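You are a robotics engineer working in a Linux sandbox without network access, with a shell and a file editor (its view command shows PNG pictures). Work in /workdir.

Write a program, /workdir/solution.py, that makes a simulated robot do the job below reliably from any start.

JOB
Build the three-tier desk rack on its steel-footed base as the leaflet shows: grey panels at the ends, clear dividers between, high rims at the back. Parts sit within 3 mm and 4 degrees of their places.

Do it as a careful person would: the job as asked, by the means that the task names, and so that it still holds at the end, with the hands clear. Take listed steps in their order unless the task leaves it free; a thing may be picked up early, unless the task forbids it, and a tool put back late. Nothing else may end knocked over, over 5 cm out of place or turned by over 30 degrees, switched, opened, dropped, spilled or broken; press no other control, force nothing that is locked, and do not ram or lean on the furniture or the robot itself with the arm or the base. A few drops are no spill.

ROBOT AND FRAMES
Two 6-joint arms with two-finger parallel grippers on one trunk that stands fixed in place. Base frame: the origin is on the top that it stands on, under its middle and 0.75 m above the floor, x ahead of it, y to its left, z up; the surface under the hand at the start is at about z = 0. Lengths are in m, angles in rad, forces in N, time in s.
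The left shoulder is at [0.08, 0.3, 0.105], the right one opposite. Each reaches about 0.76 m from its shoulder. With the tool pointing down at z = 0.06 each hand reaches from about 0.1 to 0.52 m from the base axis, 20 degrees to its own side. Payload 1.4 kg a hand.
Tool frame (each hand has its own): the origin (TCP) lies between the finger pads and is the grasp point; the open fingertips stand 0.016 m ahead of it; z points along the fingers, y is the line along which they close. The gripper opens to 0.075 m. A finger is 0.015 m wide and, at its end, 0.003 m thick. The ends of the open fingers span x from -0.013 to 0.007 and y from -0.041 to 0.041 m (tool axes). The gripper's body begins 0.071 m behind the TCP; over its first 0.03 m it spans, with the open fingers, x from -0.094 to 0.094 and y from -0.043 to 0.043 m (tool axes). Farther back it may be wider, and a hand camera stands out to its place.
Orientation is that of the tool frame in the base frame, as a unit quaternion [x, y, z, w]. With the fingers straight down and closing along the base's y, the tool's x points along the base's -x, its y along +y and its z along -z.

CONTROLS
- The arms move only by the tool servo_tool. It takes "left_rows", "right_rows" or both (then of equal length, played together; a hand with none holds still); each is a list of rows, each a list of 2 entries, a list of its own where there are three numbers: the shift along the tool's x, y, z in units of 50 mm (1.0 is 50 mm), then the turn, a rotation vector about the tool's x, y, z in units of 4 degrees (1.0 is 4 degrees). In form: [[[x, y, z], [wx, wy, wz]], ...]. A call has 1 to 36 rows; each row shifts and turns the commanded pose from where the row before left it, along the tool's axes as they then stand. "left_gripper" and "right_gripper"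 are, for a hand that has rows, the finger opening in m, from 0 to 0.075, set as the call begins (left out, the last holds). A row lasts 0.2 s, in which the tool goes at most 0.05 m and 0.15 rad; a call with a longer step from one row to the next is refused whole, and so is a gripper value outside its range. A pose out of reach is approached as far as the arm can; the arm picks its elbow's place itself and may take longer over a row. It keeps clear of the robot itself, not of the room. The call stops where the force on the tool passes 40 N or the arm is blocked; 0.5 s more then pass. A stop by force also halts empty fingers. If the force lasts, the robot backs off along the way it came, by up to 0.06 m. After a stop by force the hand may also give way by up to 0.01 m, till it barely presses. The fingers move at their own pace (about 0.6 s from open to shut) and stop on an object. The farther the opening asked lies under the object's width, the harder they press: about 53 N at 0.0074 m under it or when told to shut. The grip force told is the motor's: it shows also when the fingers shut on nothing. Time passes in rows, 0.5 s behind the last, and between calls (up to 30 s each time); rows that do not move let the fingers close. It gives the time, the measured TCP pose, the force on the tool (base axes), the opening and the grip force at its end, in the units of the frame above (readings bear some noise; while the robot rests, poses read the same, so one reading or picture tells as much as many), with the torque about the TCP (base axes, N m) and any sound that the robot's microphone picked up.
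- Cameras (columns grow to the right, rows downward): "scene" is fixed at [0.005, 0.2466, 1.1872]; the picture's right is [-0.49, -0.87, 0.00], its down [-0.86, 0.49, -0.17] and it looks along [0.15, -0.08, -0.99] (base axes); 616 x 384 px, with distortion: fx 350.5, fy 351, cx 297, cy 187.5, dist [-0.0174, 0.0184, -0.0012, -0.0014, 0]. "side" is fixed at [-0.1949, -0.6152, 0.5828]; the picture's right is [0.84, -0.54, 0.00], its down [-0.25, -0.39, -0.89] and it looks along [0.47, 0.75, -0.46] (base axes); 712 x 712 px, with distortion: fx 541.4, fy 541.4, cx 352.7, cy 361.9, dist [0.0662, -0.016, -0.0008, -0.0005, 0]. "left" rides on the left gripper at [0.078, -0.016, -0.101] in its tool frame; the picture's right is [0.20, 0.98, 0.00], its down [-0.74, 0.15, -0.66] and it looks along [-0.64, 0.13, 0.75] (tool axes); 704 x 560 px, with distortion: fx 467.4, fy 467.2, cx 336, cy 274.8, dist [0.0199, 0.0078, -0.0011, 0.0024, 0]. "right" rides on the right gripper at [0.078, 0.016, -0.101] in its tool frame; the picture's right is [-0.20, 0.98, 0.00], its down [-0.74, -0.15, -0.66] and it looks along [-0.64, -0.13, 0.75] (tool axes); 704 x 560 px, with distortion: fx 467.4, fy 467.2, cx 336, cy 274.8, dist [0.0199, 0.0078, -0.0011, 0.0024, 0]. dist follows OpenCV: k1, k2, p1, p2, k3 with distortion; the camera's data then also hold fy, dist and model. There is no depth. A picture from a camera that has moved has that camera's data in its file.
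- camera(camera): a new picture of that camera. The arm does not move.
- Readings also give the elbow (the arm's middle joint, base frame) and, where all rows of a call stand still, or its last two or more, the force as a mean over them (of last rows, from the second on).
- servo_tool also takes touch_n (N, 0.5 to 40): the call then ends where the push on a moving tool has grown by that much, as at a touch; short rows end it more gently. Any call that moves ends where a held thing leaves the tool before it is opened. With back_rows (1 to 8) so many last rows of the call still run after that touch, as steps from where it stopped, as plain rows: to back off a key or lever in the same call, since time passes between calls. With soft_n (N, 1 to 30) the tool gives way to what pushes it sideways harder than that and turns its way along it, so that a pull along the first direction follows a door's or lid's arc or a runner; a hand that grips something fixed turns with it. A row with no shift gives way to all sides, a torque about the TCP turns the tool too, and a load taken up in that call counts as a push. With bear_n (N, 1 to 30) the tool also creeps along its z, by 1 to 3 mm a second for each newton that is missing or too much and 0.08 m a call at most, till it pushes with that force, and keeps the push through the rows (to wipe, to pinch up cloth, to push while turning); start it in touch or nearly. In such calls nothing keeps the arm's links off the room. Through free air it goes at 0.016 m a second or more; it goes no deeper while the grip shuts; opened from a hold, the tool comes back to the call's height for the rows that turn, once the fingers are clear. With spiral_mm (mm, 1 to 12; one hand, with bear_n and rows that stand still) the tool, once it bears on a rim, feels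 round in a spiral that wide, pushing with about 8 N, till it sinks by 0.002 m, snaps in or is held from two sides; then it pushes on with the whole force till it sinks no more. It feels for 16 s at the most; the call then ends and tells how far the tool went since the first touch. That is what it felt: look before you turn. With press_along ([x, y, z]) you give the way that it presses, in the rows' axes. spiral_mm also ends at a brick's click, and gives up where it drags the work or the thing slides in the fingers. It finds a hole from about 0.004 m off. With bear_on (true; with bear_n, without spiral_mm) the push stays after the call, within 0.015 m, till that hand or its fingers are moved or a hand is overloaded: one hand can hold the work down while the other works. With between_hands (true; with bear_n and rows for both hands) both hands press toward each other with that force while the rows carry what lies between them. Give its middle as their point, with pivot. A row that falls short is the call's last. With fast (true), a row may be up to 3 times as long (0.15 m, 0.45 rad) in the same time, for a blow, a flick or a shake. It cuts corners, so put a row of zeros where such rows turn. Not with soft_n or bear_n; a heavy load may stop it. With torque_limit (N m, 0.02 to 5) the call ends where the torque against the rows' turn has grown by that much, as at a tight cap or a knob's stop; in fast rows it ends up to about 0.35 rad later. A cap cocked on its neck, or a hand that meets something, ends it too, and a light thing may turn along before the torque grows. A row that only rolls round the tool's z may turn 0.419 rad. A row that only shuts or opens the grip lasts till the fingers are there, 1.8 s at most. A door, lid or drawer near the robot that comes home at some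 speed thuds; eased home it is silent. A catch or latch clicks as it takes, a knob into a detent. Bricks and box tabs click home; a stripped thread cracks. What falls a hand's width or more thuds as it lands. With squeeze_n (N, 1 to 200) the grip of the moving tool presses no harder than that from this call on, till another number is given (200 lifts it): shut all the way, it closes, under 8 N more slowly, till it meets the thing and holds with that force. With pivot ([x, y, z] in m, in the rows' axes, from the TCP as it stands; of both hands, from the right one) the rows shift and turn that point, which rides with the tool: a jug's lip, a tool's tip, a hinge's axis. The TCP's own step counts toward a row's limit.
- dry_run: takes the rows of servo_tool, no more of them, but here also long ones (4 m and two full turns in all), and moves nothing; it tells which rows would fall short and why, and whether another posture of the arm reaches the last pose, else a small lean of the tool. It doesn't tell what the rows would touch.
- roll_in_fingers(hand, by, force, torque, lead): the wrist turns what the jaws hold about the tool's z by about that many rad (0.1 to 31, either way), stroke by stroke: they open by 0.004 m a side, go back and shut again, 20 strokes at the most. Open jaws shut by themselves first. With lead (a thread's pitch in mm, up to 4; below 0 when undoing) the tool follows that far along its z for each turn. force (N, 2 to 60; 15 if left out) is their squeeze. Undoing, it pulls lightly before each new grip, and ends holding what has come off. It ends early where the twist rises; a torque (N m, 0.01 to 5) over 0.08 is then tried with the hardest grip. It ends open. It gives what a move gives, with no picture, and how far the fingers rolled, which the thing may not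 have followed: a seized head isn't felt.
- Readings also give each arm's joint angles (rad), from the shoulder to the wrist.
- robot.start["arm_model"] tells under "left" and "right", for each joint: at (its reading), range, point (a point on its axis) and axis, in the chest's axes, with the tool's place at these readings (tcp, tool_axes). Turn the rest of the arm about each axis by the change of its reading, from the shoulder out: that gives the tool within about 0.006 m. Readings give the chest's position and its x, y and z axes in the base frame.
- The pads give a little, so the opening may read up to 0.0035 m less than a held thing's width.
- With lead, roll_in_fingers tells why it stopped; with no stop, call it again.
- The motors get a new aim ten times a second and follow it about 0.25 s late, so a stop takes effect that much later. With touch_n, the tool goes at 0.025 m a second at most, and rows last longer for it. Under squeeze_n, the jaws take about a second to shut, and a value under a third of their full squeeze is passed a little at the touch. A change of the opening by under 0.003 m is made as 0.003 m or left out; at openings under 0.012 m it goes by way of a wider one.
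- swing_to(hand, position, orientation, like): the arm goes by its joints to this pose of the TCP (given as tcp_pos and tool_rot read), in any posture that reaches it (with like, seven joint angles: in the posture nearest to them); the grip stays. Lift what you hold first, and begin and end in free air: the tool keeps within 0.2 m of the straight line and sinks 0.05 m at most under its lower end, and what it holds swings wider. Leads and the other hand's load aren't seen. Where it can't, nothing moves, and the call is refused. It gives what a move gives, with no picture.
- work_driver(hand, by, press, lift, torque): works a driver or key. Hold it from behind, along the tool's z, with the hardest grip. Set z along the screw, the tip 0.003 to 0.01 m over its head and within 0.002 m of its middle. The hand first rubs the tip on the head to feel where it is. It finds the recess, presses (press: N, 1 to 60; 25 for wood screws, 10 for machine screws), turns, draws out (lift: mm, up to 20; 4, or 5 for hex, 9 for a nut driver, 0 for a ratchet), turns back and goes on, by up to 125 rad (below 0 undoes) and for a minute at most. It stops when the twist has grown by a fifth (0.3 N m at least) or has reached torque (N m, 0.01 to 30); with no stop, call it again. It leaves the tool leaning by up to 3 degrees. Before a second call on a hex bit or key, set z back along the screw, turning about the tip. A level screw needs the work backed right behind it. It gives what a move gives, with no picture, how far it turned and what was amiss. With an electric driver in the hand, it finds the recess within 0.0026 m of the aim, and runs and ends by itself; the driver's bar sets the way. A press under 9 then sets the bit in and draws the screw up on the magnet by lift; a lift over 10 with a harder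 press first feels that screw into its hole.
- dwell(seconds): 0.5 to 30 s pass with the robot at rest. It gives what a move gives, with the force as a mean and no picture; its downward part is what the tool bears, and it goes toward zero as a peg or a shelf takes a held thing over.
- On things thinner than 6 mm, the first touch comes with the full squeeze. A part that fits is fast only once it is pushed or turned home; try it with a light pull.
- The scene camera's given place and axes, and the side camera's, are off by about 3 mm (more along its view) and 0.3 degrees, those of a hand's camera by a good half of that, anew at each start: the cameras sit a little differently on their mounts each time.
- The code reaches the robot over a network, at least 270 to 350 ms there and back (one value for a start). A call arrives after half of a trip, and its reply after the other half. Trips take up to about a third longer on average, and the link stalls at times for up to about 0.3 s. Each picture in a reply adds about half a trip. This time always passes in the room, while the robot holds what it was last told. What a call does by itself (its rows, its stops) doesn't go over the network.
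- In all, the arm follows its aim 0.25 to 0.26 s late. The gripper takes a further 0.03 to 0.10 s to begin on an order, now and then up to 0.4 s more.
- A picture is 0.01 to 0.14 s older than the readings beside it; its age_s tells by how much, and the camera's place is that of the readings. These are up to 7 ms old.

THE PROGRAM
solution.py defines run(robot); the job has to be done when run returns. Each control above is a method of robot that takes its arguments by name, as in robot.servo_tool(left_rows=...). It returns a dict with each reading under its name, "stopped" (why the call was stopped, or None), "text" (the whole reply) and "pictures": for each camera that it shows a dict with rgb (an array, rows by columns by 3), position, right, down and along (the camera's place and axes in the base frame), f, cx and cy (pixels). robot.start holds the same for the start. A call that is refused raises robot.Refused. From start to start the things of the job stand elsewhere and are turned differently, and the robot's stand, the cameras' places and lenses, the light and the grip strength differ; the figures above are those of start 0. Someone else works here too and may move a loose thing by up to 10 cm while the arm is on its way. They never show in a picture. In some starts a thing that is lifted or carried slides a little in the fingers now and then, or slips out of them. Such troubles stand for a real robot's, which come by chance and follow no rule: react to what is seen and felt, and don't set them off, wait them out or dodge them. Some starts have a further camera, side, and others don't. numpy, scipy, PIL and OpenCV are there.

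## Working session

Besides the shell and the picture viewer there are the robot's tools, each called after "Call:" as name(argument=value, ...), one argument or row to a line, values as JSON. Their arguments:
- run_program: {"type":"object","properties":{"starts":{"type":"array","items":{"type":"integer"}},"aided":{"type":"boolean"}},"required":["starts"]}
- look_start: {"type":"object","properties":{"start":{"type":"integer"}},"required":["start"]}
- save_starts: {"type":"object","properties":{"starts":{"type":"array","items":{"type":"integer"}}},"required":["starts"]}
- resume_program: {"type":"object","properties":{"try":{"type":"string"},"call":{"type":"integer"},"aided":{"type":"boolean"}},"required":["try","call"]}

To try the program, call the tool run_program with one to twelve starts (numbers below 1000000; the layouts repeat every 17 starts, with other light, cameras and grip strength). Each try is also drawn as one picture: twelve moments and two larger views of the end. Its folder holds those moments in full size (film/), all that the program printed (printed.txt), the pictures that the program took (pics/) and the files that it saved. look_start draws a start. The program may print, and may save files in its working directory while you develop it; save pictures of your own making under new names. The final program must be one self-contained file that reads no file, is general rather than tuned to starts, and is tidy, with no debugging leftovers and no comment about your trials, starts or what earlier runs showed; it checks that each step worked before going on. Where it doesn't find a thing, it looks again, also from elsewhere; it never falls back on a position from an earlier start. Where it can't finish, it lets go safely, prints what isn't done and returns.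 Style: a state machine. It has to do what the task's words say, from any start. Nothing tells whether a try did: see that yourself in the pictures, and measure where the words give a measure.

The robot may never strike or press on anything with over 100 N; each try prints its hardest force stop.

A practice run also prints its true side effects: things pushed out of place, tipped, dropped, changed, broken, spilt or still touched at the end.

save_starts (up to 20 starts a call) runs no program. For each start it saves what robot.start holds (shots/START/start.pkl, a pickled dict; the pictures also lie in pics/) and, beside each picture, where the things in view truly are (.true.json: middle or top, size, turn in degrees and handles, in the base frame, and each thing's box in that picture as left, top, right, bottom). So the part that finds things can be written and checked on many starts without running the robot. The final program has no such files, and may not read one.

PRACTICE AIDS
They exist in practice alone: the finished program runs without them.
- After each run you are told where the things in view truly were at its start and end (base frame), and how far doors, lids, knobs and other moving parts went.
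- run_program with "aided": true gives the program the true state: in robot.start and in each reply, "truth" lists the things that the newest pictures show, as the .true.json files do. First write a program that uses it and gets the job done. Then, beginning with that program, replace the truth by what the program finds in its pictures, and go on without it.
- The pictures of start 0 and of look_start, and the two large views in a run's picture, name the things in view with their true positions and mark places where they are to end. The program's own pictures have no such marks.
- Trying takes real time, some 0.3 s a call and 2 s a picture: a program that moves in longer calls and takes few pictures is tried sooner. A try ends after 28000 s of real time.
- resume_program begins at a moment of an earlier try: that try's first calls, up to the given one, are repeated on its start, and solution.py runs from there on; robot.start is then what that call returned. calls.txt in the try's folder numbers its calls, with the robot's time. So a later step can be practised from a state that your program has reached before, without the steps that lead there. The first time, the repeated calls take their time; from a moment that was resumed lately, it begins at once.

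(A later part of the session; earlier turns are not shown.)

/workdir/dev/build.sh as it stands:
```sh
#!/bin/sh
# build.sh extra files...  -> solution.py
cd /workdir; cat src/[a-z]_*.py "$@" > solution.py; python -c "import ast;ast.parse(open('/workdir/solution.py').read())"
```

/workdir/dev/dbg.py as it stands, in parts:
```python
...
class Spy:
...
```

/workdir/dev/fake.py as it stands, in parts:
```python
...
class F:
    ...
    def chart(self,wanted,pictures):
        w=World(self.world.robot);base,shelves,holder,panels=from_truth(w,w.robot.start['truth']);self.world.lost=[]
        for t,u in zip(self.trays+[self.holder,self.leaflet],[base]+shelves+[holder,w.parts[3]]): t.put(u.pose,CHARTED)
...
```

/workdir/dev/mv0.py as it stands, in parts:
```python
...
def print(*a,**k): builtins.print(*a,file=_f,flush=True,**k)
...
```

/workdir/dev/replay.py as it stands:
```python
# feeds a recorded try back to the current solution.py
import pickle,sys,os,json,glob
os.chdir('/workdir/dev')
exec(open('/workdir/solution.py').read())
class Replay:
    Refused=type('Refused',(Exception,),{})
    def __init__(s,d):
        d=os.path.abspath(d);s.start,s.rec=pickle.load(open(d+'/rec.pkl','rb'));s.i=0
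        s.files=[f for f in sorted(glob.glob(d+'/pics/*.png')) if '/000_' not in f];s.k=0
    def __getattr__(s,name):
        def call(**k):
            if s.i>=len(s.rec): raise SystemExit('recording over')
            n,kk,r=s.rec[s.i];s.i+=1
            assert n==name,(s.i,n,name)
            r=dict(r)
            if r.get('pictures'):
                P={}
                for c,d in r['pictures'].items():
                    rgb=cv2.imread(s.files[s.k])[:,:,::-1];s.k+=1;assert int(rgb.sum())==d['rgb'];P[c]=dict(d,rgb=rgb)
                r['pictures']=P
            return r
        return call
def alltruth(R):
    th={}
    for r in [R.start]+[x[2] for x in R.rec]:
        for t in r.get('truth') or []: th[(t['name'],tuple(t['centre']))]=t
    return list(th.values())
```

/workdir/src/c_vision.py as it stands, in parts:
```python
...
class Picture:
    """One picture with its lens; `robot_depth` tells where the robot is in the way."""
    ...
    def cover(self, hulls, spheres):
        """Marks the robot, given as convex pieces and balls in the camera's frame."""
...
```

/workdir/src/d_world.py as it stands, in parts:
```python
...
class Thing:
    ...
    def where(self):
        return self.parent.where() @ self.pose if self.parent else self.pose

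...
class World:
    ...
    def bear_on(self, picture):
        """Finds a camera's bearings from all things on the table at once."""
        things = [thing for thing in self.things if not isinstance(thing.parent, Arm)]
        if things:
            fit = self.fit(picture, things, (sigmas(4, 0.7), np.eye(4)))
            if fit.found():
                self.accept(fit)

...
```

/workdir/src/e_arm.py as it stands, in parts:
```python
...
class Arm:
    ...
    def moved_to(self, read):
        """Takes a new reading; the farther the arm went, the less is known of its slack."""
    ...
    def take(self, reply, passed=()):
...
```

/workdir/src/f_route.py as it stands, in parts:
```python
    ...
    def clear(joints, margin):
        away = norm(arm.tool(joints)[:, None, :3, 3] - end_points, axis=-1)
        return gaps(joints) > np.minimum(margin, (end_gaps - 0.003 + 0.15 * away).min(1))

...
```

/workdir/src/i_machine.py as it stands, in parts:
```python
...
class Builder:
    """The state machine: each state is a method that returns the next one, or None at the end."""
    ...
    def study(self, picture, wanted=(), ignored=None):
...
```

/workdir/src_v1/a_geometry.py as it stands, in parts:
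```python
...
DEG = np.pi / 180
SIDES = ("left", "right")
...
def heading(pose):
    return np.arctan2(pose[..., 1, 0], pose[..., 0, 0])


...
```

```bash
cd /workdir && cat > dev/t32.py <<'E'
from replay import *
draw=lambda *a:None
out=[];log=lambda *a:out.append(' '.join(map(str,a)))
for d in sys.argv[1:]:
    R=Replay(d);truth=alltruth(R);spy=Spy(R);b=Builder(spy);w=b.world;b.now='t';pics=[];hand=[]
    for name in w.cameras:
        if name not in SIDES: p=w.lenses[name];w.cover(p,w.cameras[name].where());pics.append(p)
    log_=[]
    for n,k,r in list(R.rec):
        rep=getattr(R,n)(**k)
        if n!='camera':
            for a in w.arms.values(): a.take(rep)
        elif k['camera'] in SIDES: hand.append((k['camera'],rep,{s:a.read.copy() for s,a in w.arms.items()}))
        else: p=Picture(k['camera'],rep['pictures'][k['camera']]);w.cover(p,w.cameras[p.name].where());pics.append(p)
    if os.environ.get('NOSIDE'): pics=[p for p in pics if p.name=='scene']
    def rep_(tag):
        line=d[-7:]+tag
        for th,keys in [(t,('shelf','base')) for t in b.trays]+[(b.holder,0),(b.leaflet,('leaflet',))]:
            ts=[t for t in truth if any(k in t['name'] for k in keys)] if keys else [dict(centre=np.mean([t['centre'] for t in truth if 'grey' in t['name']],0),yaw=90)]
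            pose=th.where();t=min(ts,key=lambda t:norm(t['centre'][:2]-pose[:2,3]));per=180 if th is b.holder else 360
            line+=' | %s %3.0f %4.0f z%3.0f'%('LOST' if th in w.lost else t.get('name','h')[:4],1000*norm(t['centre'][:2]-pose[:2,3]),(heading(pose)/DEG-t['yaw']+per/2)%per-per/2,pose[2,3]*1000)
        print(line,flush=True)
    wanted=list(w.lost);t0=time.time();b.chart(wanted,pics);rep_(' A')
    for side,rep,reads in hand:
        for s,q in reads.items(): w.arms[s].moved_to(q)
        p=Picture(side,rep['pictures'][side]);w.cover(p,w.cameras[side].where());out.clear();w.bear_on(p);b.study(p);pics.append(p)
        if os.environ.get('V'): print('\n'.join(o for o in out if 'sup    0' not in o))
    rep_(' B');out.clear();b.chart(wanted,pics);rep_(' C');print('   ',[o.split()[4] for o in out if 'chart' in o],[o.split()[2] for o in out if 'face' in o],'%.0fs'%(time.time()-t0))
E
cd dev && export OMP_NUM_THREADS=1 OPENBLAS_NUM_THREADS=1 && (NOSIDE=1 python t32.py ../runs/009_start{35,37,39,41,43} > /tmp/a 2>&1 & NOSIDE=1 python t32.py ../runs/009_start{44,45,47,48,50} > /tmp/b 2>&1; wait; cat /tmp/a /tmp/b)
```

```text
   chart tray 2 views 0.82 [0.17  0.536] -81
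   #0 fit scene shelf      x1 score 0.50 sup  156/ 303 d [ -4.4   4.3   0.0 | -0.09  0.03 -1.58] 0.6s
   #0 fit scene shelf      x1 score 0.50 sup  125/ 232 d [ -3.8   5.2  -2.2 | -0.08  0.02 -2.41] 0.5s
   #0 fit scene shelf      x1 score 0.58 sup  181/ 306 d [  3.8  -7.4  -1.6 |  0.08 -0.01 -1.63] 0.5s
   #0 fit scene shelf      x1 score 0.57 sup  141/ 225 d [  3.6  -7.9  -2.3 |  0.10 -0.01 -2.04] 0.4s
   face margin 0.15 heading -81
   #0 fit scene shelf      x1 score 0.58 sup  181/ 306 d [  3.8  -7.4  -1.6 |  0.08 -0.01 -1.63] 0.4s
   #0 fit scene shelf      x1 score 0.57 sup  140/ 238 d [ -0.1  -0.3  -0.4 |  0.19  0.03 -0.14] 0.0s
   chart tray 2 views 0.67 [0.488 0.41 ] -93
   #0 fit scene shelf      x1 score 0.45 sup   74/ 159 d [ -3.7  10.8  -3.6 |  0.06  0.04  1.79] 0.3s
   #0 fit scene shelf      x1 score 0.50 sup  104/ 202 d [ -4.9   9.1   2.4 | -0.16  0.06  0.40] 0.4s
   #0 fit scene shelf      x1 score 0.65 sup  108/ 162 d [  4.1 -11.6  -3.2 | -0.12 -0.03  1.26] 0.3s
   #0 fit scene shelf      x1 score 0.66 sup  149/ 219 d [  4.1 -11.3  -3.3 | -0.13 -0.03  1.47] 0.4s
   face margin 0.36 heading -93
   #0 fit scene shelf      x1 score 0.65 sup  108/ 162 d [  4.1 -11.6  -3.2 | -0.12 -0.03  1.26] 0.3s
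   #0 fit scene shelf      x1 score 0.67 sup  149/ 219 d [  0.0   0.3  -0.3 |  0.00  0.00  0.15] 0.0s
   chart tray 2 views 0.58 [0.224 0.104] -75
   #0 fit scene shelf      x1 score 0.52 sup  130/ 253 d [ 12.4  -3.5   4.7 | -0.21 -0.05 -3.76] 0.5s
   #0 fit scene shelf      x1 score 0.52 sup   92/ 168 d [ 10.7  -7.2   1.4 | -0.16 -0.08 -5.27] 0.3s
   #0 fit scene shelf      x1 score 0.62 sup  153/ 254 d [-11.7   1.5   2.7 |  0.10  0.06 -3.87] 0.5s
   #0 fit scene shelf      x1 score 0.60 sup  106/ 170 d [ -9.5   5.2  -2.8 |  0.01  0.11 -3.63] 0.4s
   face margin 0.18 heading -75
   #0 fit scene shelf      x1 score 0.62 sup  153/ 254 d [-11.8   1.5   2.7 |  0.10  0.06 -3.87] 0.5s
   #0 fit scene shelf      x1 score 0.60 sup  105/ 168 d [  0.2   1.2  -0.4 | -0.01 -0.02  0.01] 0.0s
   chart holder 2 views 0.68 [ 0.254 -0.226] -87
   #0 fit scene holder     x7 score 0.66 sup  123/ 180 d [ -3.5  -1.8   0.1 |  0.07 -0.07 -2.95] 0.9s
   #0 fit scene holder     x7 score 0.67 sup  131/ 191 d [ -0.1   0.1  -0.3 |  0.06 -0.09 -0.12] 0.1s
   chart leaflet 2 views 0.74 [ 0.536 -0.064] -102
   #0 fit scene leaflet    x1 score 0.84 sup   58/  65 d [ -0.7   8.4  -2.9 |  0.08  0.00  1.18] 0.2s
   #0 fit scene leaflet    x1 score 0.83 sup   58/  65 d [  0.4   1.7  -2.4 |  0.05 -0.00 -0.02] 0.0s
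start35 A | blac   8    0 z  5 | blac  11   -1 z  3 | rack   9    0 z  6 | h   8   -0 z  0 | leaf  13    0 z -0
   #0 fit left  shelf      x11 score 0.58 sup  934/1488 d [ -1.4  -8.5  -6.0 | -2.52 -0.26 -1.73] 3.3s
   #0 fit left  shelf      x1 score 0.00 sup    0/   1 d [  0.0  -0.0   0.0 |  0.00  0.00 -0.00] 0.0s
   #0 fit left  shelf      x1 score 0.73 sup  368/ 496 d [  0.6  -0.5  -1.5 |  0.23 -0.25  0.30] 0.7s
   #0 fit left  shelf      x1 score 0.68 sup  686/ 995 d [ -1.1   1.9   2.3 | -0.14  0.02 -0.21] 0.7s
   #0 fit left  holder     x7 score 0.00 sup    0/   0 d [  0.0   0.0  -0.0 |  0.00 -0.00  0.00] 0.0s
   #0 fit left  leaflet    x1 score 0.77 sup   79/  97 d [ -0.6   2.9  -2.8 | -0.02  0.17 -0.15] 0.1s
   #0 fit left  shelf      x11 score 0.75 sup  730/ 940 d [  0.8  -0.1  -3.5 |  0.65  0.50 -0.05] 1.6s
   #0 fit left  shelf      x1 score 0.68 sup  182/ 242 d [  1.2  -0.8  -1.0 | -0.62  0.25  0.05] 0.3s
   #0 fit left  shelf      x1 score 0.80 sup  562/ 684 d [ -0.1  -0.6   2.9 |  0.45  0.13  0.04] 0.5s
   #0 fit left  shelf      x1 score 0.00 sup    0/   7 d [ -0.0  -0.0   0.0 |  0.00  0.00  0.00] 0.0s
   #0 fit left  holder     x7 score 0.00 sup    0/   0 d [ -0.0  -0.0  -0.0 |  0.00  0.00 -0.00] 0.0s
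   #0 fit left  leaflet    x1 score 0.00 sup    0/   0 d [  0.0   0.0   0.0 | -0.00  0.00 -0.00] 0.0s
   #0 fit left  shelf      x11 score 0.69 sup  595/ 764 d [ -0.6  -1.2   0.9 |  0.90  0.05 -0.06] 1.2s
   #0 fit left  shelf      x1 score 0.68 sup  591/ 769 d [ -0.2  -1.7   0.1 |  0.37  0.05 -0.07] 0.6s
   #0 fit left  shelf      x1 score 0.00 sup    0/   0 d [  0.0   0.0   0.0 |  0.00 -0.00 -0.00] 0.0s
   #0 fit left  shelf      x1 score 0.00 sup    0/   0 d [ -0.0   0.0   0.0 | -0.00  0.00 -0.00] 0.0s
   #0 fit left  holder     x7 score 0.00 sup    0/   0 d [ -0.0  -0.0  -0.0 | -0.00  0.00 -0.00] 0.0s
   #0 fit left  leaflet    x1 score 0.00 sup    0/   0 d [  0.0   0.0   0.0 | -0.00  0.00 -0.00] 0.0s
   #0 fit right shelf      x11 score 0.71 sup  493/ 662 d [ 14.8 -42.5 -33.7 | -0.91 -1.97  2.86] 1.7s
   #0 fit right shelf      x1 score 0.00 sup    0/   0 d [  0.0  -0.0   0.0 | -0.00  0.00  0.00] 0.0s
   #0 fit right shelf      x1 score 0.00 sup    0/   0 d [  0.0   0.0   0.0 | -0.00  0.00 -0.00] 0.0s
   #0 fit right shelf      x1 score 0.75 sup  238/ 316 d [ -0.8   1.4  -3.4 |  0.36  0.03  0.23] 0.3s
   #0 fit right holder     x7 score 0.63 sup  146/ 229 d [  0.3  -0.2   1.1 |  0.02  0.13 -0.04] 0.6s
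   #0 fit right leaflet    x1 score 0.84 sup  123/ 138 d [ -1.2   0.9  -3.0 | -0.24  0.00 -0.02] 0.2s
   #0 fit right shelf      x11 score 0.68 sup  190/ 276 d [ -5.4 -14.7  25.2 |  0.31  1.71  0.78] 1.4s
   #0 fit right shelf      x1 score 0.00 sup    0/   0 d [  0.0   0.0  -0.0 |  0.00 -0.00 -0.00] 0.0s
   #0 fit right shelf      x1 score 0.00 sup    0/   0 d [  0.0   0.0  -0.0 | -0.00  0.00 -0.00] 0.0s
   #0 fit right shelf      x1 score 0.00 sup    0/   0 d [  0.0  -0.0  -0.0 |  0.00 -0.00 -0.00] 0.0s
   #0 fit right holder     x7 score 0.81 sup  190/ 228 d [  2.9  -1.8  -1.3 | -0.14 -0.56 -0.24] 0.6s
   #0 fit right leaflet    x1 score 0.79 sup   40/  39 d [  6.9  -2.0  -1.9 | -0.19 -0.35 -0.28] 0.1s
start35 B | blac   7    0 z  5 | blac   8   -1 z  4 | rack   6   -0 z 10 | h   8   -0 z  0 | leaf  11   -0 z -0
   chart tray 7 views 0.87 [0.164 0.536] -81
   #0 fit scene shelf      x1 score 0.50 sup  156/ 303 d [ -5.4  -0.1   1.9 | -0.12 -0.03 -1.57] 0.5s
   #0 fit scene shelf      x1 score 0.45 sup  117/ 241 d [ -4.9   3.4   0.8 | -0.16 -0.05 -3.82] 0.4s
   #0 fit scene shelf      x1 score 0.58 sup  181/ 306 d [  4.9  -2.8   0.8 |  0.11  0.03 -1.60] 0.5s
   #0 fit scene shelf      x1 score 0.57 sup  141/ 233 d [  4.6  -3.3  -0.0 |  0.13  0.03 -2.04] 0.4s
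   face margin 0.20 heading -81
   #0 fit scene shelf      x1 score 0.58 sup  181/ 306 d [  4.9  -2.8   0.8 |  0.11  0.03 -1.60] 0.6s
   #0 fit scene shelf      x1 score 0.57 sup  140/ 238 d [ -0.0  -0.4   0.0 |  0.14  0.02 -0.15] 0.0s
   chart tray 7 views 0.75 [0.482 0.41 ] -93
   #0 fit scene shelf      x1 score 0.45 sup   75/ 161 d [ -4.8   5.1   1.4 | -0.12  0.01  1.78] 0.4s
   #0 fit scene shelf      x1 score 0.50 sup  104/ 202 d [ -5.3   3.2   2.8 | -0.16 -0.00  0.33] 0.5s
   #0 fit scene shelf      x1 score 0.65 sup  108/ 164 d [  4.7  -6.5  -1.2 | -0.01 -0.01  1.30] 0.4s
   #0 fit scene shelf      x1 score 0.66 sup  149/ 217 d [  4.7  -6.2  -1.3 | -0.01 -0.01  1.50] 0.5s
   face margin 0.36 heading -93
   #0 fit scene shelf      x1 score 0.65 sup  108/ 164 d [  4.7  -6.5  -1.2 | -0.01 -0.01  1.30] 0.4s
   #0 fit scene shelf      x1 score 0.67 sup  150/ 220 d [  0.0   0.3  -0.3 |  0.00  0.00  0.15] 0.0s
   chart tray 7 views 0.68 [0.224 0.116] -81
   #0 fit scene shelf      x1 score 0.53 sup  130/ 234 d [ -0.2   2.6   4.8 | -0.15  0.01  1.99] 0.5s
   #0 fit scene shelf      x1 score 0.52 sup   91/ 165 d [ -1.1  -1.2   2.2 | -0.09  0.01  0.30] 0.3s
   #0 fit scene shelf      x1 score 0.62 sup  153/ 235 d [  1.0  -4.7   3.2 |  0.06 -0.02  1.93] 0.4s
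   #0 fit scene shelf      x1 score 0.61 sup  107/ 170 d [  2.4  -1.1  -1.2 | -0.02 -0.01  2.02] 0.3s
   face margin 0.18 heading -81
   #0 fit scene shelf      x1 score 0.62 sup  153/ 235 d [  1.0  -4.7   3.1 |  0.06 -0.02  1.94] 0.4s
   #0 fit scene shelf      x1 score 0.61 sup  105/ 167 d [  0.1   1.0   0.2 | -0.01  0.01  0.04] 0.0s
   chart holder 7 views 0.68 [ 0.254 -0.226] -87
   #0 fit scene holder     x7 score 0.66 sup  122/ 182 d [ -2.5  -4.2   0.5 |  0.06 -0.09 -2.99] 1.0s
   #0 fit scene holder     x7 score 0.67 sup  130/ 191 d [ -0.3  -0.1   0.3 |  0.05 -0.10 -0.12] 0.1s
   chart leaflet 7 views 0.77 [ 0.542 -0.064] -102
   #0 fit scene leaflet    x1 score 0.84 sup   58/  63 d [  1.4   0.4  -2.1 |  0.04  0.00  1.18] 0.2s
   #0 fit scene leaflet    x1 score 0.83 sup   58/  65 d [  0.4   1.1  -1.7 |  0.05 -0.00 -0.01] 0.0s
start35 C | blac   7    0 z  5 | blac   9   -1 z  3 | rack   8   -0 z  6 | h   7   -0 z  0 | leaf  11    0 z -0
    [] [] 42s
   chart tray 2 views 0.79 [0.428 0.626] -105
   #0 fit scene shelf      x1 score 0.46 sup  121/ 257 d [ -1.6  -0.7  -3.2 | -0.07  0.25 -0.26] 0.4s
   #0 fit scene shelf      x1 score 0.56 sup  125/ 221 d [  0.6  -1.6  -6.6 | -0.10  0.33  0.15] 0.4s
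   #0 fit scene shelf      x1 score 0.55 sup  145/ 260 d [  2.2  -2.6  -3.1 |  0.05 -0.16  0.09] 0.3s
   #0 fit scene shelf      x1 score 0.63 sup  143/ 222 d [ -1.0  -1.3  -7.5 |  0.03 -0.28  0.19] 0.3s
   face margin 0.16 heading -105
   #0 fit scene shelf      x1 score 0.55 sup  146/ 260 d [  2.4  -2.7  -2.8 |  0.05 -0.15  0.10] 0.4s
   #0 fit scene shelf      x1 score 0.63 sup  143/ 221 d [ -2.5   1.2  -3.7 |  0.08 -0.15  0.03] 0.0s
   chart tray 2 views 0.74 [0.152 0.572] -45
   #0 fit scene shelf      x1 score 0.52 sup  147/ 274 d [  4.6  -4.6   0.4 | -0.35 -0.03 -0.29] 0.4s
   #0 fit scene shelf      x1 score 0.53 sup   88/ 159 d [  5.0  -5.0  -2.5 | -0.13 -0.05  0.26] 0.3s
   #0 fit scene shelf      x1 score 0.66 sup  191/ 278 d [ -5.3   5.8  -6.1 |  0.01  0.08 -0.45] 0.4s
   #0 fit scene shelf      x1 score 0.67 sup  107/ 154 d [ -4.9   5.2  -4.0 |  0.03  0.06 -0.21] 0.2s
   face margin 0.29 heading -45
   #0 fit scene shelf      x1 score 0.66 sup  191/ 278 d [ -5.3   5.8  -6.1 |  0.01  0.08 -0.45] 0.4s
   #0 fit scene shelf      x1 score 0.68 sup  108/ 153 d [ -0.3   1.1  -2.2 |  0.00  0.02  0.05] 0.0s
   chart tray 2 views 0.68 [0.296 0.236] -45
   #0 fit scene shelf      x1 score 0.71 sup  165/ 233 d [  5.5  -7.6  -2.1 |  0.14 -0.05  0.47] 0.3s
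   #0 fit scene shelf      x1 score 0.72 sup  192/ 268 d [  6.9  -4.8   2.8 |  0.08 -0.01  0.24] 0.4s
   #0 fit scene shelf      x1 score 0.56 sup  127/ 230 d [ -6.8  -0.1  -0.1 |  0.13  0.03  0.33] 0.3s
   #0 fit scene shelf      x1 score 0.57 sup  151/ 272 d [ -6.6  -1.3   1.2 |  0.12  0.02  0.59] 0.4s
   face margin 0.31 heading 135
   #0 fit scene shelf      x1 score 0.71 sup  165/ 233 d [  5.5  -7.6  -2.2 |  0.14 -0.05  0.47] 0.4s
   #0 fit scene shelf      x1 score 0.72 sup  192/ 261 d [  1.1   1.9   3.0 |  0.12  0.02 -0.12] 0.0s
   chart holder 2 views 0.80 [ 0.29  -0.076] -90
   #0 fit scene holder     x7 score 0.50 sup  106/ 205 d [ -1.8   4.0   0.0 |  0.11 -0.08  0.46] 0.7s
   #0 fit scene holder     x7 score 0.50 sup  104/ 208 d [ -0.6   0.3  -1.9 |  0.06 -0.05 -0.20] 0.1s
   chart leaflet 2 views 0.72 [ 0.578 -0.046] -93
   #0 fit scene leaflet    x1 score 0.83 sup   66/  75 d [  1.2   8.7  -7.3 |  0.19  0.04 -1.57] 0.1s
   #0 fit scene leaflet    x1 score 0.84 sup   68/  75 d [  0.6   3.0  -5.6 |  0.13  0.03 -0.01] 0.0s
start37 A | blac   4   -1 z  5 | blac   4   -1 z  4 | rack   2   -1 z  6 | h   3    0 z  0 | leaf   3   -1 z -0
   #0 fit left  shelf      x11 score 0.79 sup  543/ 597 d [-19.8   9.9  10.5 |  0.14  2.15 -0.43] 1.4s
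   #0 fit left  shelf      x1 score 0.00 sup    0/   0 d [  0.0  -0.0   0.0 | -0.00 -0.00  0.00] 0.0s
   #0 fit left  shelf      x1 score 0.00 sup    0/   0 d [  0.0   0.0   0.0 |  0.00  0.00  0.00] 0.0s
   #0 fit left  shelf      x1 score 0.89 sup  299/ 334 d [  0.8  -1.9  -1.9 | -0.11 -0.34  0.29] 0.5s
   #0 fit left  holder     x7 score 0.69 sup  205/ 284 d [ -1.6  -0.9   0.2 | -0.42  0.19 -0.28] 0.6s
   #0 fit left  leaflet    x1 score 0.87 sup   57/  60 d [ -1.3   0.9   1.0 |  0.09 -0.07  0.15] 0.0s
   #0 fit left  shelf      x11 score 0.74 sup 1098/1524 d [ 12.9   5.2  -5.7 | -0.00 -0.89 -1.02] 2.4s
   #0 fit left  shelf      x1 score 0.79 sup  512/ 629 d [  0.2   1.8  -3.3 |  0.01  0.52 -0.01] 0.7s
   #0 fit left  shelf      x1 score 0.87 sup  135/ 154 d [ -0.1  -1.4   3.6 | -0.03  0.41 -0.34] 0.2s
   #0 fit left  shelf      x1 score 0.74 sup  501/ 670 d [  1.4   1.3   2.0 |  0.09 -0.14  0.04] 0.3s
   #0 fit left  holder     x7 score 0.00 sup    0/   0 d [ -0.0   0.0  -0.0 | -0.00  0.00 -0.00] 0.0s
   #0 fit left  leaflet    x1 score 0.00 sup    0/   0 d [  0.0  -0.0   0.0 | -0.00  0.00  0.00] 0.0s
   #0 fit left  shelf      x11 score 0.77 sup  691/ 891 d [  1.5   1.2  -4.0 | -0.19  0.60  0.18] 1.4s
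   #0 fit left  shelf      x1 score 0.77 sup   87/ 107 d [  3.6   0.8  -1.3 | -0.04 -0.28  0.14] 0.1s
   #0 fit left  shelf      x1 score 0.75 sup  612/ 779 d [ -0.8   1.8  -3.4 |  0.38  0.88  0.25] 0.1s
   #0 fit left  shelf      x1 score 0.00 sup    0/   0 d [  0.0  -0.0   0.0 | -0.00  0.00  0.00] 0.0s
   #0 fit left  holder     x7 score 0.00 sup    0/   0 d [  0.0   0.0   0.0 |  0.00 -0.00  0.00] 0.0s
   #0 fit left  leaflet    x1 score 0.00 sup    0/   0 d [ -0.0  -0.0  -0.0 |  0.00 -0.00  0.00] 0.0s
   #0 fit right shelf      x11 score 0.65 sup  457/ 681 d [  3.7  12.7 -19.5 |  0.34 -1.14 -0.62] 2.2s
   #0 fit right shelf      x1 score 0.00 sup    0/   0 d [  0.0   0.0   0.0 |  0.00  0.00 -0.00] 0.0s
   #0 fit right shelf      x1 score 0.00 sup    0/   0 d [  0.0   0.0   0.0 | -0.00  0.00  0.00] 0.0s
   #0 fit right shelf      x1 score 0.00 sup    0/   0 d [  0.0   0.0   0.0 | -0.00 -0.00  0.00] 0.0s
   #0 fit right holder     x7 score 0.65 sup  381/ 584 d [ -1.3  -0.4  -0.1 | -0.26  0.13 -0.09] 1.2s
   #0 fit right leaflet    x1 score 0.84 sup  111/ 119 d [  0.9   4.9  -5.2 | -0.44 -0.09  0.19] 0.2s
   #0 fit right shelf      x11 score 0.52 sup   25/  57 d [ -1.0  -7.1   5.6 |  0.37  0.13 -0.07] 1.3s
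   #0 fit right shelf      x1 score 0.00 sup    0/   0 d [  0.0  -0.0   0.0 | -0.00  0.00  0.00] 0.0s
   #0 fit right shelf      x1 score 0.00 sup    0/   0 d [  0.0  -0.0   0.0 |  0.00 -0.00 -0.00] 0.0s
   #0 fit right shelf      x1 score 0.00 sup    0/   0 d [  0.0   0.0   0.0 | -0.00 -0.00  0.00] 0.0s
   #0 fit right holder     x7 score 0.52 sup   24/  48 d [ -0.9  -6.1  -2.1 | -0.32 -0.29  0.06] 0.5s
   #0 fit right leaflet    x1 score 0.00 sup    0/   0 d [ -0.0  -0.0   0.0 |  0.00  0.00  0.00] 0.0s
start37 B | blac   3   -1 z  1 | blac   3   -0 z  2 | rack   3   -1 z  8 | h   2    0 z  0 | leaf   5   -0 z -0
   chart tray 7 views 0.88 [0.434 0.626] -105
   #0 fit scene shelf      x1 score 0.46 sup  120/ 255 d [ -1.5   0.2   0.5 | -0.05  0.10 -0.32] 0.5s
   #0 fit scene shelf      x1 score 0.55 sup  124/ 219 d [  0.1  -0.6  -1.5 | -0.08  0.18  0.20] 0.4s
   #0 fit scene shelf      x1 score 0.55 sup  144/ 257 d [  1.1  -3.1  -0.1 |  0.06 -0.08  0.06] 0.5s
   #0 fit scene shelf      x1 score 0.63 sup  142/ 219 d [ -0.0  -2.6  -1.7 |  0.05 -0.13  0.22] 0.4s
   face margin 0.16 heading -105
   #0 fit scene shelf      x1 score 0.55 sup  144/ 257 d [  1.2  -3.2  -0.0 |  0.06 -0.07  0.07] 0.5s
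< truncated lines 164-778 >
...    x7 score 0.65 sup   89/ 132 d [ -5.2  -6.2  -1.0 |  0.02  0.10 -5.80] 0.7s
   #0 fit scene holder     x7 score 0.61 sup   27/  40 d [ -0.6   0.5   0.0 | -0.02 -0.02 -0.15] 0.0s
   chart leaflet 2 views 0.74 [ 0.548 -0.484] -99
   #0 fit scene leaflet    x1 score 0.84 sup   66/  74 d [  6.9   5.8  -3.5 |  0.13  0.01  1.58] 0.1s
   #0 fit scene leaflet    x1 score 0.84 sup   58/  64 d [  1.1   1.2  -2.6 |  0.07  0.01 -0.06] 0.0s
start48 A | blac  10   -0 z  2 | blac  12   -0 z  3 | rack  11    0 z  9 | h   9    0 z  0 | leaf  12   -0 z -0
   #0 fit left  shelf      x11 score 0.76 sup 1442/1755 d [ 10.2  10.8   0.9 | -0.30 -2.28  1.39] 2.7s
   #0 fit left  shelf      x1 score 0.79 sup  786/ 960 d [ -0.4   0.8  -1.6 | -0.30 -0.03  0.06] 0.6s
   #0 fit left  shelf      x1 score 0.87 sup  611/ 690 d [  0.1   3.3  -4.8 | -0.37  0.22 -0.20] 0.6s
   #0 fit left  shelf      x1 score 0.75 sup  147/ 192 d [  0.5   0.9  -0.6 | -0.14 -0.09 -0.20] 0.0s
   #0 fit left  holder     x7 score 0.00 sup    0/   0 d [  0.0   0.0  -0.0 | -0.00 -0.00 -0.00] 0.0s
   #0 fit left  leaflet    x1 score 0.00 sup    0/   0 d [ -0.0   0.0   0.0 |  0.00  0.00 -0.00] 0.0s
   #0 fit left  shelf      x11 score 0.88 sup  405/ 467 d [  4.1  -1.0  -0.8 |  0.08  0.26 -0.38] 1.5s
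   #0 fit left  shelf      x1 score 0.00 sup    0/   0 d [  0.0   0.0   0.0 |  0.00 -0.00  0.00] 0.0s
   #0 fit left  shelf      x1 score 0.88 sup  406/ 460 d [  2.6   0.1   0.3 |  0.12  0.14 -0.25] 0.5s
   #0 fit left  shelf      x1 score 0.00 sup    0/   0 d [  0.0   0.0   0.0 | -0.00 -0.00 -0.00] 0.0s
   #0 fit left  holder     x7 score 0.00 sup    0/   0 d [  0.0  -0.0   0.0 |  0.00  0.00  0.00] 0.0s
   #0 fit left  leaflet    x1 score 0.00 sup    0/   0 d [  0.0   0.0   0.0 | -0.00 -0.00  0.00] 0.0s
   #0 fit left  shelf      x11 score 0.00 sup    0/   0 d [ -0.0  -0.0  -0.0 |  0.00 -0.00 -0.00] 0.0s
   #0 fit left  shelf      x1 score 0.00 sup    0/   0 d [ -0.0  -0.0  -0.0 |  0.00 -0.00 -0.00] 0.0s
   #0 fit left  shelf      x1 score 0.00 sup    0/   0 d [ -0.0   0.0   0.0 | -0.00  0.00  0.00] 0.0s
   #0 fit left  shelf      x1 score 0.00 sup    0/   0 d [  0.0   0.0   0.0 |  0.00 -0.00 -0.00] 0.0s
   #0 fit left  holder     x7 score 0.00 sup    0/   0 d [  0.0   0.0   0.0 | -0.00  0.00  0.00] 0.0s
   #0 fit left  leaflet    x1 score 0.00 sup    0/   0 d [ -0.0  -0.0   0.0 |  0.00  0.00  0.00] 0.0s
   #0 fit right shelf      x11 score 0.83 sup  985/1199 d [-10.8  13.5  14.0 | -0.70  2.15 -2.76] 2.7s
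   #0 fit right shelf      x1 score 0.81 sup  239/ 294 d [ -0.4  -0.8   2.7 | -0.32  0.15 -0.06] 0.4s
   #0 fit right shelf      x1 score 0.82 sup  104/ 120 d [ -0.5   0.5  -1.8 | -0.28  0.08  0.14] 0.2s
   #0 fit right shelf      x1 score 0.88 sup  614/ 693 d [ -0.0   0.9  -1.9 |  0.04  0.18 -0.03] 0.1s
   #0 fit right holder     x7 score 0.00 sup    0/   0 d [  0.0   0.0   0.0 |  0.00  0.00  0.00] 0.0s
   #0 fit right leaflet    x1 score 0.90 sup   66/  68 d [  0.9   0.9   2.1 |  0.13 -0.08 -0.08] 0.0s
   #0 fit right shelf      x11 score 0.67 sup  674/ 953 d [ -0.2   6.2  -1.8 | -0.50 -0.09 -0.36] 2.2s
   #0 fit right shelf      x1 score 0.00 sup    0/   0 d [  0.0  -0.0   0.0 |  0.00 -0.00  0.00] 0.0s
   #0 fit right shelf      x1 score 0.00 sup    0/   0 d [  0.0   0.0   0.0 |  0.00 -0.00  0.00] 0.0s
   #0 fit right shelf      x1 score 0.73 sup  300/ 405 d [ -0.7   1.0   0.4 |  0.57 -0.20  0.62] 0.4s
   #0 fit right holder     x7 score 0.77 sup  319/ 409 d [ -1.7  -1.8  -2.6 | -0.54  0.35 -0.26] 0.7s
   #0 fit right leaflet    x1 score 0.82 sup  135/ 124 d [  0.4   3.5  -6.6 | -0.43  0.00  0.10] 0.2s
start48 B | blac   6   -0 z  3 | blac   5   -0 z  2 | rack   6    0 z  9 | h   6   -0 z  0 | leaf   4   -1 z -0
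   chart tray 7 views 0.92 [0.182 0.098] -90
   #0 fit scene shelf      x1 score 0.62 sup  178/ 282 d [  1.7   0.7   0.8 | -0.29  0.01  1.92] 0.5s
   #0 fit scene shelf      x1 score 0.61 sup  175/ 282 d [  1.6   0.6   2.3 | -0.27  0.01  1.51] 0.5s
   #0 fit scene shelf      x1 score 0.68 sup  196/ 281 d [ -1.2   1.0  -1.7 |  0.11 -0.02  1.81] 0.5s
   #0 fit scene shelf      x1 score 0.68 sup  195/ 281 d [ -1.2   1.0  -1.0 |  0.11 -0.02  1.64] 0.5s
   face margin 0.14 heading -90
   #0 fit scene shelf      x1 score 0.68 sup  196/ 281 d [ -1.2   1.0  -1.6 |  0.11 -0.02  1.82] 0.6s
   #0 fit scene shelf      x1 score 0.68 sup  195/ 281 d [ -0.0   0.2  -0.2 |  0.10 -0.02 -0.08] 0.0s
   chart tray 7 views 0.85 [0.398 0.224] -84
   #0 fit scene shelf      x1 score 0.53 sup  107/ 193 d [  0.2   3.8   1.7 | -0.09  0.01  0.94] 0.5s
   #0 fit scene shelf      x1 score 0.55 sup  153/ 272 d [  0.0   2.8   1.4 | -0.09  0.00  0.98] 0.6s
   #0 fit scene shelf      x1 score 0.60 sup  115/ 181 d [ -0.1  -6.6   0.4 |  0.08 -0.01  0.89] 0.4s
   #0 fit scene shelf      x1 score 0.64 sup  181/ 275 d [  0.1  -6.4   0.6 |  0.10 -0.00  0.80] 0.7s
   face margin 0.17 heading -84
   #0 fit scene shelf      x1 score 0.60 sup  115/ 181 d [ -0.1  -6.6   0.4 |  0.08 -0.01  0.89] 0.5s
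   #0 fit scene shelf      x1 score 0.64 sup  181/ 275 d [  0.1   0.0   0.7 |  0.11  0.00 -0.05] 0.1s
   chart tray 7 views 0.73 [ 0.326 -0.13 ] -93
   #0 fit scene shelf      x1 score 0.48 sup  129/ 259 d [ -4.1  -0.8   6.4 | -0.08  0.03  1.04] 0.7s
   #0 fit scene shelf      x1 score 0.47 sup  126/ 259 d [ -3.8  -0.7   7.4 | -0.07  0.04  0.95] 0.7s
   #0 fit scene shelf      x1 score 0.58 sup  155/ 261 d [  4.6  -1.5   5.8 |  0.05 -0.02  1.26] 0.7s
   #0 fit scene shelf      x1 score 0.57 sup  153/ 261 d [  4.1  -1.9   6.9 |  0.06 -0.04  1.15] 0.6s
   face margin 0.19 heading -93
   #0 fit scene shelf      x1 score 0.58 sup  155/ 261 d [  4.6  -1.5   5.8 |  0.05 -0.02  1.25] 0.7s
   #0 fit scene shelf      x1 score 0.57 sup  154/ 261 d [ -0.9  -1.1   4.0 |  0.06  0.01 -0.01] 0.1s
   chart holder 7 views 0.77 [ 0.29  -0.478] -87
   #0 fit scene holder     x7 score 0.66 sup   89/ 130 d [ -1.4  -2.6   0.1 |  0.03  0.06 -2.97] 0.9s
   #0 fit scene holder     x7 score 0.61 sup   28/  40 d [ -0.6   0.5   0.0 | -0.02 -0.01 -0.12] 0.1s
   chart leaflet 7 views 0.79 [ 0.554 -0.49 ] -99
   #0 fit scene leaflet    x1 score 0.86 sup   67/  73 d [  2.9   3.1  -1.6 |  0.07 -0.01  1.58] 0.2s
   #0 fit scene leaflet    x1 score 0.85 sup   58/  63 d [  0.6   0.5  -1.3 |  0.05 -0.01 -0.05] 0.0s
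start48 C | blac   6   -0 z  3 | blac   8   -0 z  4 | rack   7    0 z 10 | h   6   -0 z  0 | leaf   7   -0 z -0
    [] [] 42s
   chart tray 2 views 0.92 [0.134 0.614] -99
   #0 fit scene shelf      x1 score 0.58 sup  183/ 341 d [ -2.0   2.5  -4.3 |  0.11  0.02 -1.78] 0.7s
   #0 fit scene shelf      x1 score 0.63 sup   40/  75 d [ -3.2   1.5  -2.0 |  0.00  0.07 -1.76] 0.4s
   #0 fit scene shelf      x1 score 0.66 sup  210/ 341 d [  1.9  -0.6  -5.3 |  0.03  0.03 -1.83] 0.6s
   #0 fit scene shelf      x1 score 0.75 sup   36/  66 d [  3.6   0.2  -1.4 |  0.02 -0.06 -2.02] 0.2s
   face margin 0.21 heading -99
   #0 fit scene shelf      x1 score 0.66 sup  210/ 341 d [  1.9  -0.6  -5.3 |  0.03  0.03 -1.83] 0.5s
   #0 fit scene shelf      x1 score 0.76 sup   37/  43 d [ -0.2   0.5   0.2 |  0.03  0.01 -0.11] 0.0s
   chart tray 2 views 0.72 [0.38  0.704] -39
   #0 fit scene shelf      x1 score 0.47 sup  138/ 289 d [  0.5  -2.7   3.2 | -0.04 -0.01  1.31] 0.6s
   #0 fit scene shelf      x1 score 0.46 sup  129/ 268 d [  0.2  -5.9   3.9 | -0.25 -0.01  0.32] 0.5s
   #0 fit scene shelf      x1 score 0.70 sup  212/ 296 d [ -0.6   0.4  -0.2 |  0.08  0.03  1.82] 0.5s
   #0 fit scene shelf      x1 score 0.68 sup  187/ 271 d [ -0.5   0.2   0.3 |  0.02  0.03  1.65] 0.5s
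   face margin 0.46 heading -39
   #0 fit scene shelf      x1 score 0.70 sup  212/ 296 d [ -0.6   0.4  -0.2 |  0.08  0.03  1.82] 0.6s
   #0 fit scene shelf      x1 score 0.68 sup  187/ 270 d [  0.0  -0.0   0.2 |  0.01  0.04 -0.04] 0.0s
   chart tray 2 views 0.65 [0.338 0.326] -93
   #0 fit scene shelf      x1 score 0.44 sup   85/ 185 d [ -4.2  -2.5   7.3 | -0.16 -0.03  1.63] 0.4s
   #0 fit scene shelf      x1 score 0.53 sup  184/ 334 d [ -5.6  -3.2  11.7 | -0.28  0.15  0.12] 0.8s
   #0 fit scene shelf      x1 score 0.50 sup   97/ 185 d [  4.0   1.4   4.8 |  0.11  0.06  0.92] 0.5s
   #0 fit scene shelf      x1 score 0.63 sup  218/ 337 d [  4.7   2.1   6.8 |  0.14  0.00 -0.85] 0.7s
   face margin 0.16 heading -93
   #0 fit scene shelf      x1 score 0.50 sup   98/ 185 d [  3.9   2.0   4.5 |  0.11  0.06  0.71] 0.4s
   #0 fit scene shelf      x1 score 0.62 sup  214/ 338 d [  1.2  -1.1   4.5 |  0.14 -0.02 -0.46] 0.1s
   chart holder 2 views 0.69 [0.296 0.026] -90
   #0 fit scene holder     x7 score 0.55 sup  131/ 235 d [ -3.4  -6.2  -2.1 |  0.02  0.21 -0.04] 1.2s
   #0 fit scene holder     x7 score 0.54 sup  129/ 234 d [ -0.0  -0.3  -0.7 |  0.08  0.04  0.03] 0.1s
   chart leaflet 2 views 0.81 [0.56  0.128] -84
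   #0 fit scene leaflet    x1 score 0.87 sup   79/  84 d [  2.9  -2.8  -6.7 |  0.17  0.06  1.91] 0.1s
   #0 fit scene leaflet    x1 score 0.88 sup   83/  89 d [ -1.0   2.1  -4.2 |  0.16  0.03  0.02] 0.0s
start50 A | blac   7    0 z  3 | blac   6   -0 z  4 | rack  10    0 z 10 | h   4    0 z  0 | leaf   4   -0 z -0
   #0 fit left  shelf      x11 score 0.74 sup  834/ 932 d [ -2.8  51.4  -7.5 |  4.46 -0.51 -3.40] 1.7s
   #0 fit left  shelf      x1 score 0.00 sup    0/   0 d [  0.0   0.0  -0.0 |  0.00  0.00 -0.00] 0.0s
   #0 fit left  shelf      x1 score 0.00 sup    0/   0 d [ -0.0   0.0   0.0 |  0.00  0.00  0.00] 0.0s
   #0 fit left  shelf      x1 score 0.89 sup  531/ 596 d [ -1.7   0.6  -1.2 | -0.33  0.19  0.41] 0.5s
   #0 fit left  holder     x7 score 0.71 sup  314/ 425 d [ -1.6  -2.8   0.9 | -0.17  0.32  0.38] 0.5s
   #0 fit left  leaflet    x1 score 0.90 sup   82/  85 d [  0.1   0.5   0.1 |  0.01 -0.11  0.28] 0.0s
   #0 fit left  shelf      x11 score 0.71 sup 1170/1680 d [  0.9  -6.4   5.8 | -0.94  0.25  0.46] 2.1s
   #0 fit left  shelf      x1 score 0.79 sup  211/ 274 d [ -0.0  -1.8   1.5 |  0.34 -0.01 -0.14] 0.3s
   #0 fit left  shelf      x1 score 0.84 sup  363/ 425 d [ -0.9   1.0  -0.7 |  0.37  0.00 -0.19] 0.4s
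   #0 fit left  shelf      x1 score 0.76 sup  777/ 946 d [  1.2   2.8   1.5 |  0.95 -0.27 -0.60] 0.5s
   #0 fit left  holder     x7 score 0.00 sup    0/   0 d [  0.0  -0.0   0.0 | -0.00 -0.00  0.00] 0.0s
   #0 fit left  leaflet    x1 score 0.00 sup    0/   8 d [  0.0   0.0   0.0 |  0.00 -0.00  0.00] 0.0s
   #0 fit left  shelf      x11 score 0.79 sup  894/1112 d [  0.1  -1.3   0.8 |  0.09 -0.11  0.05] 1.4s
   #0 fit left  shelf      x1 score 0.70 sup  459/ 639 d [  0.5   0.3   1.7 |  0.68 -0.13  0.11] 0.5s
   #0 fit left  shelf      x1 score 0.92 sup  306/ 326 d [ -0.3  -0.2  -1.8 | -0.03  0.18 -0.07] 0.0s
   #0 fit left  shelf      x1 score 0.81 sup  130/ 152 d [  0.2  -0.6   0.3 | -0.16  0.06 -0.05] 0.0s
   #0 fit left  holder     x7 score 0.00 sup    0/   0 d [  0.0  -0.0  -0.0 |  0.00 -0.00 -0.00] 0.0s
   #0 fit left  leaflet    x1 score 0.00 sup    0/   0 d [  0.0   0.0   0.0 | -0.00 -0.00 -0.00] 0.0s
   #0 fit right shelf      x11 score 0.63 sup  304/ 508 d [-32.9  43.3  69.4 |  1.52  4.27 -2.80] 1.3s
   #0 fit right shelf      x1 score 0.00 sup    0/   0 d [  0.0  -0.0  -0.0 |  0.00 -0.00  0.00] 0.0s
   #0 fit right shelf      x1 score 0.00 sup    0/   0 d [  0.0   0.0   0.0 | -0.00  0.00 -0.00] 0.0s
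   #0 fit right shelf      x1 score 0.00 sup    0/   0 d [  0.0   0.0   0.0 |  0.00  0.00  0.00] 0.0s
   #0 fit right holder     x7 score 0.62 sup  259/ 425 d [ -3.0  -2.2   1.2 | -0.38 -0.20 -0.10] 0.5s
   #0 fit right leaflet    x1 score 0.84 sup   49/  54 d [ -3.3   1.6   0.8 |  0.16 -0.04  0.13] 0.0s
   #0 fit right shelf      x11 score 0.00 sup    0/   0 d [  0.0  -0.0   0.0 | -0.00 -0.00 -0.00] 0.0s
   #0 fit right shelf      x1 score 0.00 sup    0/   0 d [  0.0  -0.0   0.0 | -0.00 -0.00 -0.00] 0.0s
   #0 fit right shelf      x1 score 0.00 sup    0/   0 d [ -0.0   0.0   0.0 |  0.00  0.00  0.00] 0.0s
   #0 fit right shelf      x1 score 0.00 sup    0/   0 d [ -0.0   0.0  -0.0 | -0.00  0.00 -0.00] 0.0s
   #0 fit right holder     x7 score 0.00 sup    0/   0 d [  0.0   0.0   0.0 | -0.00  0.00  0.00] 0.0s
   #0 fit right leaflet    x1 score 0.00 sup    0/   0 d [  0.0   0.0   0.0 |  0.00 -0.00  0.00] 0.0s
start50 B | blac   8   -0 z  5 | blac   8   -1 z  3 | rack  10   -0 z  9 | h   8   -0 z  0 | leaf   6   -0 z -0
   chart tray 7 views 0.86 [0.134 0.614] -99
   #0 fit scene shelf      x1 score 0.58 sup  183/ 339 d [ -4.3   7.8  -1.3 |  0.05 -0.03 -1.82] 0.6s
   #0 fit scene shelf      x1 score 0.63 sup   40/  68 d [ -4.2   6.8  -0.9 | -0.01  0.02 -1.80] 0.2s
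   #0 fit scene shelf      x1 score 0.66 sup  210/ 339 d [  4.4  -6.0  -1.8 |  0.01  0.05 -1.86] 0.5s
   #0 fit scene shelf      x1 score 0.75 sup   36/  59 d [  4.5  -5.2  -0.5 |  0.00 -0.02 -2.01] 0.1s
   face margin 0.21 heading -99
   #0 fit scene shelf      x1 score 0.66 sup  210/ 339 d [  4.4  -6.0  -1.8 |  0.01  0.05 -1.86] 0.5s
   #0 fit scene shelf      x1 score 0.76 sup   37/  43 d [ -0.2   0.4   0.2 |  0.01  0.01 -0.10] 0.0s
   chart tray 7 views 0.75 [0.338 0.32 ] -93
   #0 fit scene shelf      x1 score 0.44 sup   84/ 185 d [ -0.5   1.8   5.1 | -0.10 -0.07  1.69] 0.3s
   #0 fit scene shelf      x1 score 0.53 sup  182/ 334 d [ -0.7   0.7   8.8 | -0.17 -0.02  0.17] 0.4s
   #0 fit scene shelf      x1 score 0.50 sup   98/ 187 d [  0.1  -3.5   2.5 |  0.08  0.08  1.20] 0.2s
   #0 fit scene shelf      x1 score 0.63 sup  217/ 337 d [  0.5  -2.7   5.9 |  0.09  0.09 -0.78] 0.4s
   face margin 0.16 heading -93
   #0 fit scene shelf      x1 score 0.50 sup   97/ 187 d [  0.1  -3.5   2.7 |  0.08  0.09  1.20] 0.2s
   #0 fit scene shelf      x1 score 0.61 sup  213/ 337 d [  0.1  -0.6   3.0 |  0.16  0.10 -0.75] 0.0s
   chart tray 7 views 0.73 [0.38  0.704] -39
   #0 fit scene shelf      x1 score 0.47 sup  138/ 289 d [  2.1   3.0   2.4 |  0.01  0.03  2.10] 0.4s
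   #0 fit scene shelf      x1 score 0.46 sup  130/ 273 d [  1.8  -0.6   2.9 | -0.14 -0.03  0.13] 0.4s
   #0 fit scene shelf      x1 score 0.70 sup  212/ 296 d [ -2.1  -5.2  -0.3 |  0.04  0.03  1.65] 0.4s
   #0 fit scene shelf      x1 score 0.68 sup  187/ 275 d [ -2.0  -5.3   0.0 | -0.00  0.03  1.50] 0.4s
   face margin 0.45 heading -39
   #0 fit scene shelf      x1 score 0.70 sup  212/ 296 d [ -2.1  -5.2  -0.3 |  0.04  0.03  1.65] 0.4s
   #0 fit scene shelf      x1 score 0.68 sup  187/ 271 d [  0.1  -0.3   0.5 |  0.01  0.04 -0.04] 0.0s
   chart holder 7 views 0.52 [0.29  0.026] -90
   #0 fit scene holder     x7 score 0.55 sup  130/ 233 d [  0.7  -3.0  -0.1 |  0.06  0.14 -0.06] 0.7s
   #0 fit scene holder     x7 score 0.54 sup  129/ 232 d [  0.1  -0.4   0.3 |  0.07  0.01  0.04] 0.1s
   chart leaflet 7 views 0.82 [0.56  0.128] -84
   #0 fit scene leaflet    x1 score 0.89 sup   81/  84 d [  4.9  -7.0  -3.4 |  0.10  0.02  1.87] 0.1s
   #0 fit scene leaflet    x1 score 0.89 sup   84/  89 d [ -0.9   1.2  -2.5 |  0.11  0.01  0.02] 0.0s
start50 C | blac   8    0 z  3 | rack  12    0 z  8 | blac   7   -0 z  4 | h   6   -0 z  0 | leaf   6   -0 z -0
    [] [] 36s
```

```bash
cat /tmp/a /tmp/b | grep -E "^start.. [AC]" | cut -c1-150; cat /tmp/a /tmp/b | grep -E "chart (holder|leaflet) [4-9]" | awk '{printf "%s ", $5}'; echo; cat /tmp/a /tmp/b | grep -E "x11" | awk '{printf "%s/%s ", $7,$10}'
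```

```text
start35 A | blac   8    0 z  5 | blac  11   -1 z  3 | rack   9    0 z  6 | h   8   -0 z  0 | leaf  13    0 z -0
start35 C | blac   7    0 z  5 | blac   9   -1 z  3 | rack   8   -0 z  6 | h   7   -0 z  0 | leaf  11    0 z -0
start37 A | blac   4   -1 z  5 | blac   4   -1 z  4 | rack   2   -1 z  6 | h   3    0 z  0 | leaf   3   -1 z -0
start37 C | blac   1   -1 z  4 | blac   2   -0 z  3 | rack   2   -1 z  7 | h   2    0 z  0 | leaf   3   -1 z -0
start39 A | blac  11   -0 z  3 | blac  13   -0 z  1 | rack  10 -180 z  7 | h  12   -0 z  0 | leaf  12   -1 z  0
start39 C | blac   6   -0 z  4 | blac   8   -0 z  2 | rack   4 -180 z  6 | h   5   -0 z  0 | leaf   5   -1 z  0
start41 A | blac   5   -0 z  1 | blac   7    0 z  2 | rack   7   -0 z  7 | h   6   -0 z  0 | leaf   8    0 z  0
start41 C | blac   4    0 z  2 | blac   3   -0 z  1 | rack   4   -0 z  7 | h   3   -0 z  0 | leaf   5    0 z  0
start43 A | blac  11    0 z -1 | blac   7    1 z  5 | rack   7    0 z 10 | h   6    0 z  0 | leaf   9    0 z -0
start43 C | blac   6    1 z  3 | blac   9    0 z -1 | rack   6    1 z  8 | h   6    1 z  0 | leaf   8    0 z -0
start44 A | blac   5    0 z  3 | blac   6   -1 z  2 | rack   7    0 z 10 | h   4    0 z  0 | leaf   4    0 z -0
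start44 C | blac   5    1 z  4 | blac   4   -0 z  2 | rack   5    1 z 10 | h  11    1 z  0 | leaf  12    1 z -0
start45 A | blac   6   -0 z  4 | blac   7    0 z  7 | rack   4   -1 z  7 | h   6   -0 z  0 | leaf   2    0 z -0
start45 C | blac   6    0 z  6 | blac   5   -0 z  3 | rack   3   -1 z  7 | h   5   -0 z  0 | leaf   1    0 z -0
start47 A | blac   6   -0 z  2 | blac   5    0 z  2 | rack   6    0 z  7 | h   4   -0 z  0 | leaf   5    0 z  0
start47 C | blac   5   -0 z  2 | rack   4    0 z  7 | blac   4    0 z  2 | h   3   -0 z  0 | leaf   4    0 z  0
start48 A | blac  10   -0 z  2 | blac  12   -0 z  3 | rack  11    0 z  9 | h   9    0 z  0 | leaf  12   -0 z -0
start48 C | blac   6   -0 z  3 | blac   8   -0 z  4 | rack   7    0 z 10 | h   6   -0 z  0 | leaf   7   -0 z -0
start50 A | blac   7    0 z  3 | blac   6   -0 z  4 | rack  10    0 z 10 | h   4    0 z  0 | leaf   4   -0 z -0
start50 C | blac   8    0 z  3 | rack  12    0 z  8 | blac   7   -0 z  4 | h   6   -0 z  0 | leaf   6   -0 z -0
0.68 0.77 0.78 0.73 0.64 0.81 0.67 0.82 0.77 0.66 0.62 0.73 0.47 0.74 0.61 0.70 0.77 0.79 0.52 0.82 
0.58/d 0.75/940 0.69/764 0.71/662 0.68/276 0.79/597 0.74/d 0.77/891 0.65/681 0.52/57 0.50/d 0.79/d 0.82/517 0.46/947 0.85/456 0.50/702 0.70/d 0.73/d 0.61/564 0.00/0 0.76/d 0.76/459 0.59/137 0.79/837 0.79/859 0.79/d 0.68/348 0.00/0 0.65/d 0.64/496 0.66/d 0.73/d 0.80/790 0.66/693 0.64/110 0.75/d 0.76/747 0.74/561 0.62/473 0.82/345 0.76/d 0.88/467 0.00/0 0.83/d 0.67/953 0.74/932 0.71/d 0.79/d 0.63/508 0.00/0 
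```

```bash
cd /workdir && echo "MOST_SETBACKS = 5" >> dev/dbg2.py && dev/build.sh dev/dbg.py dev/dbg2.py
```

```text
(no output)
```

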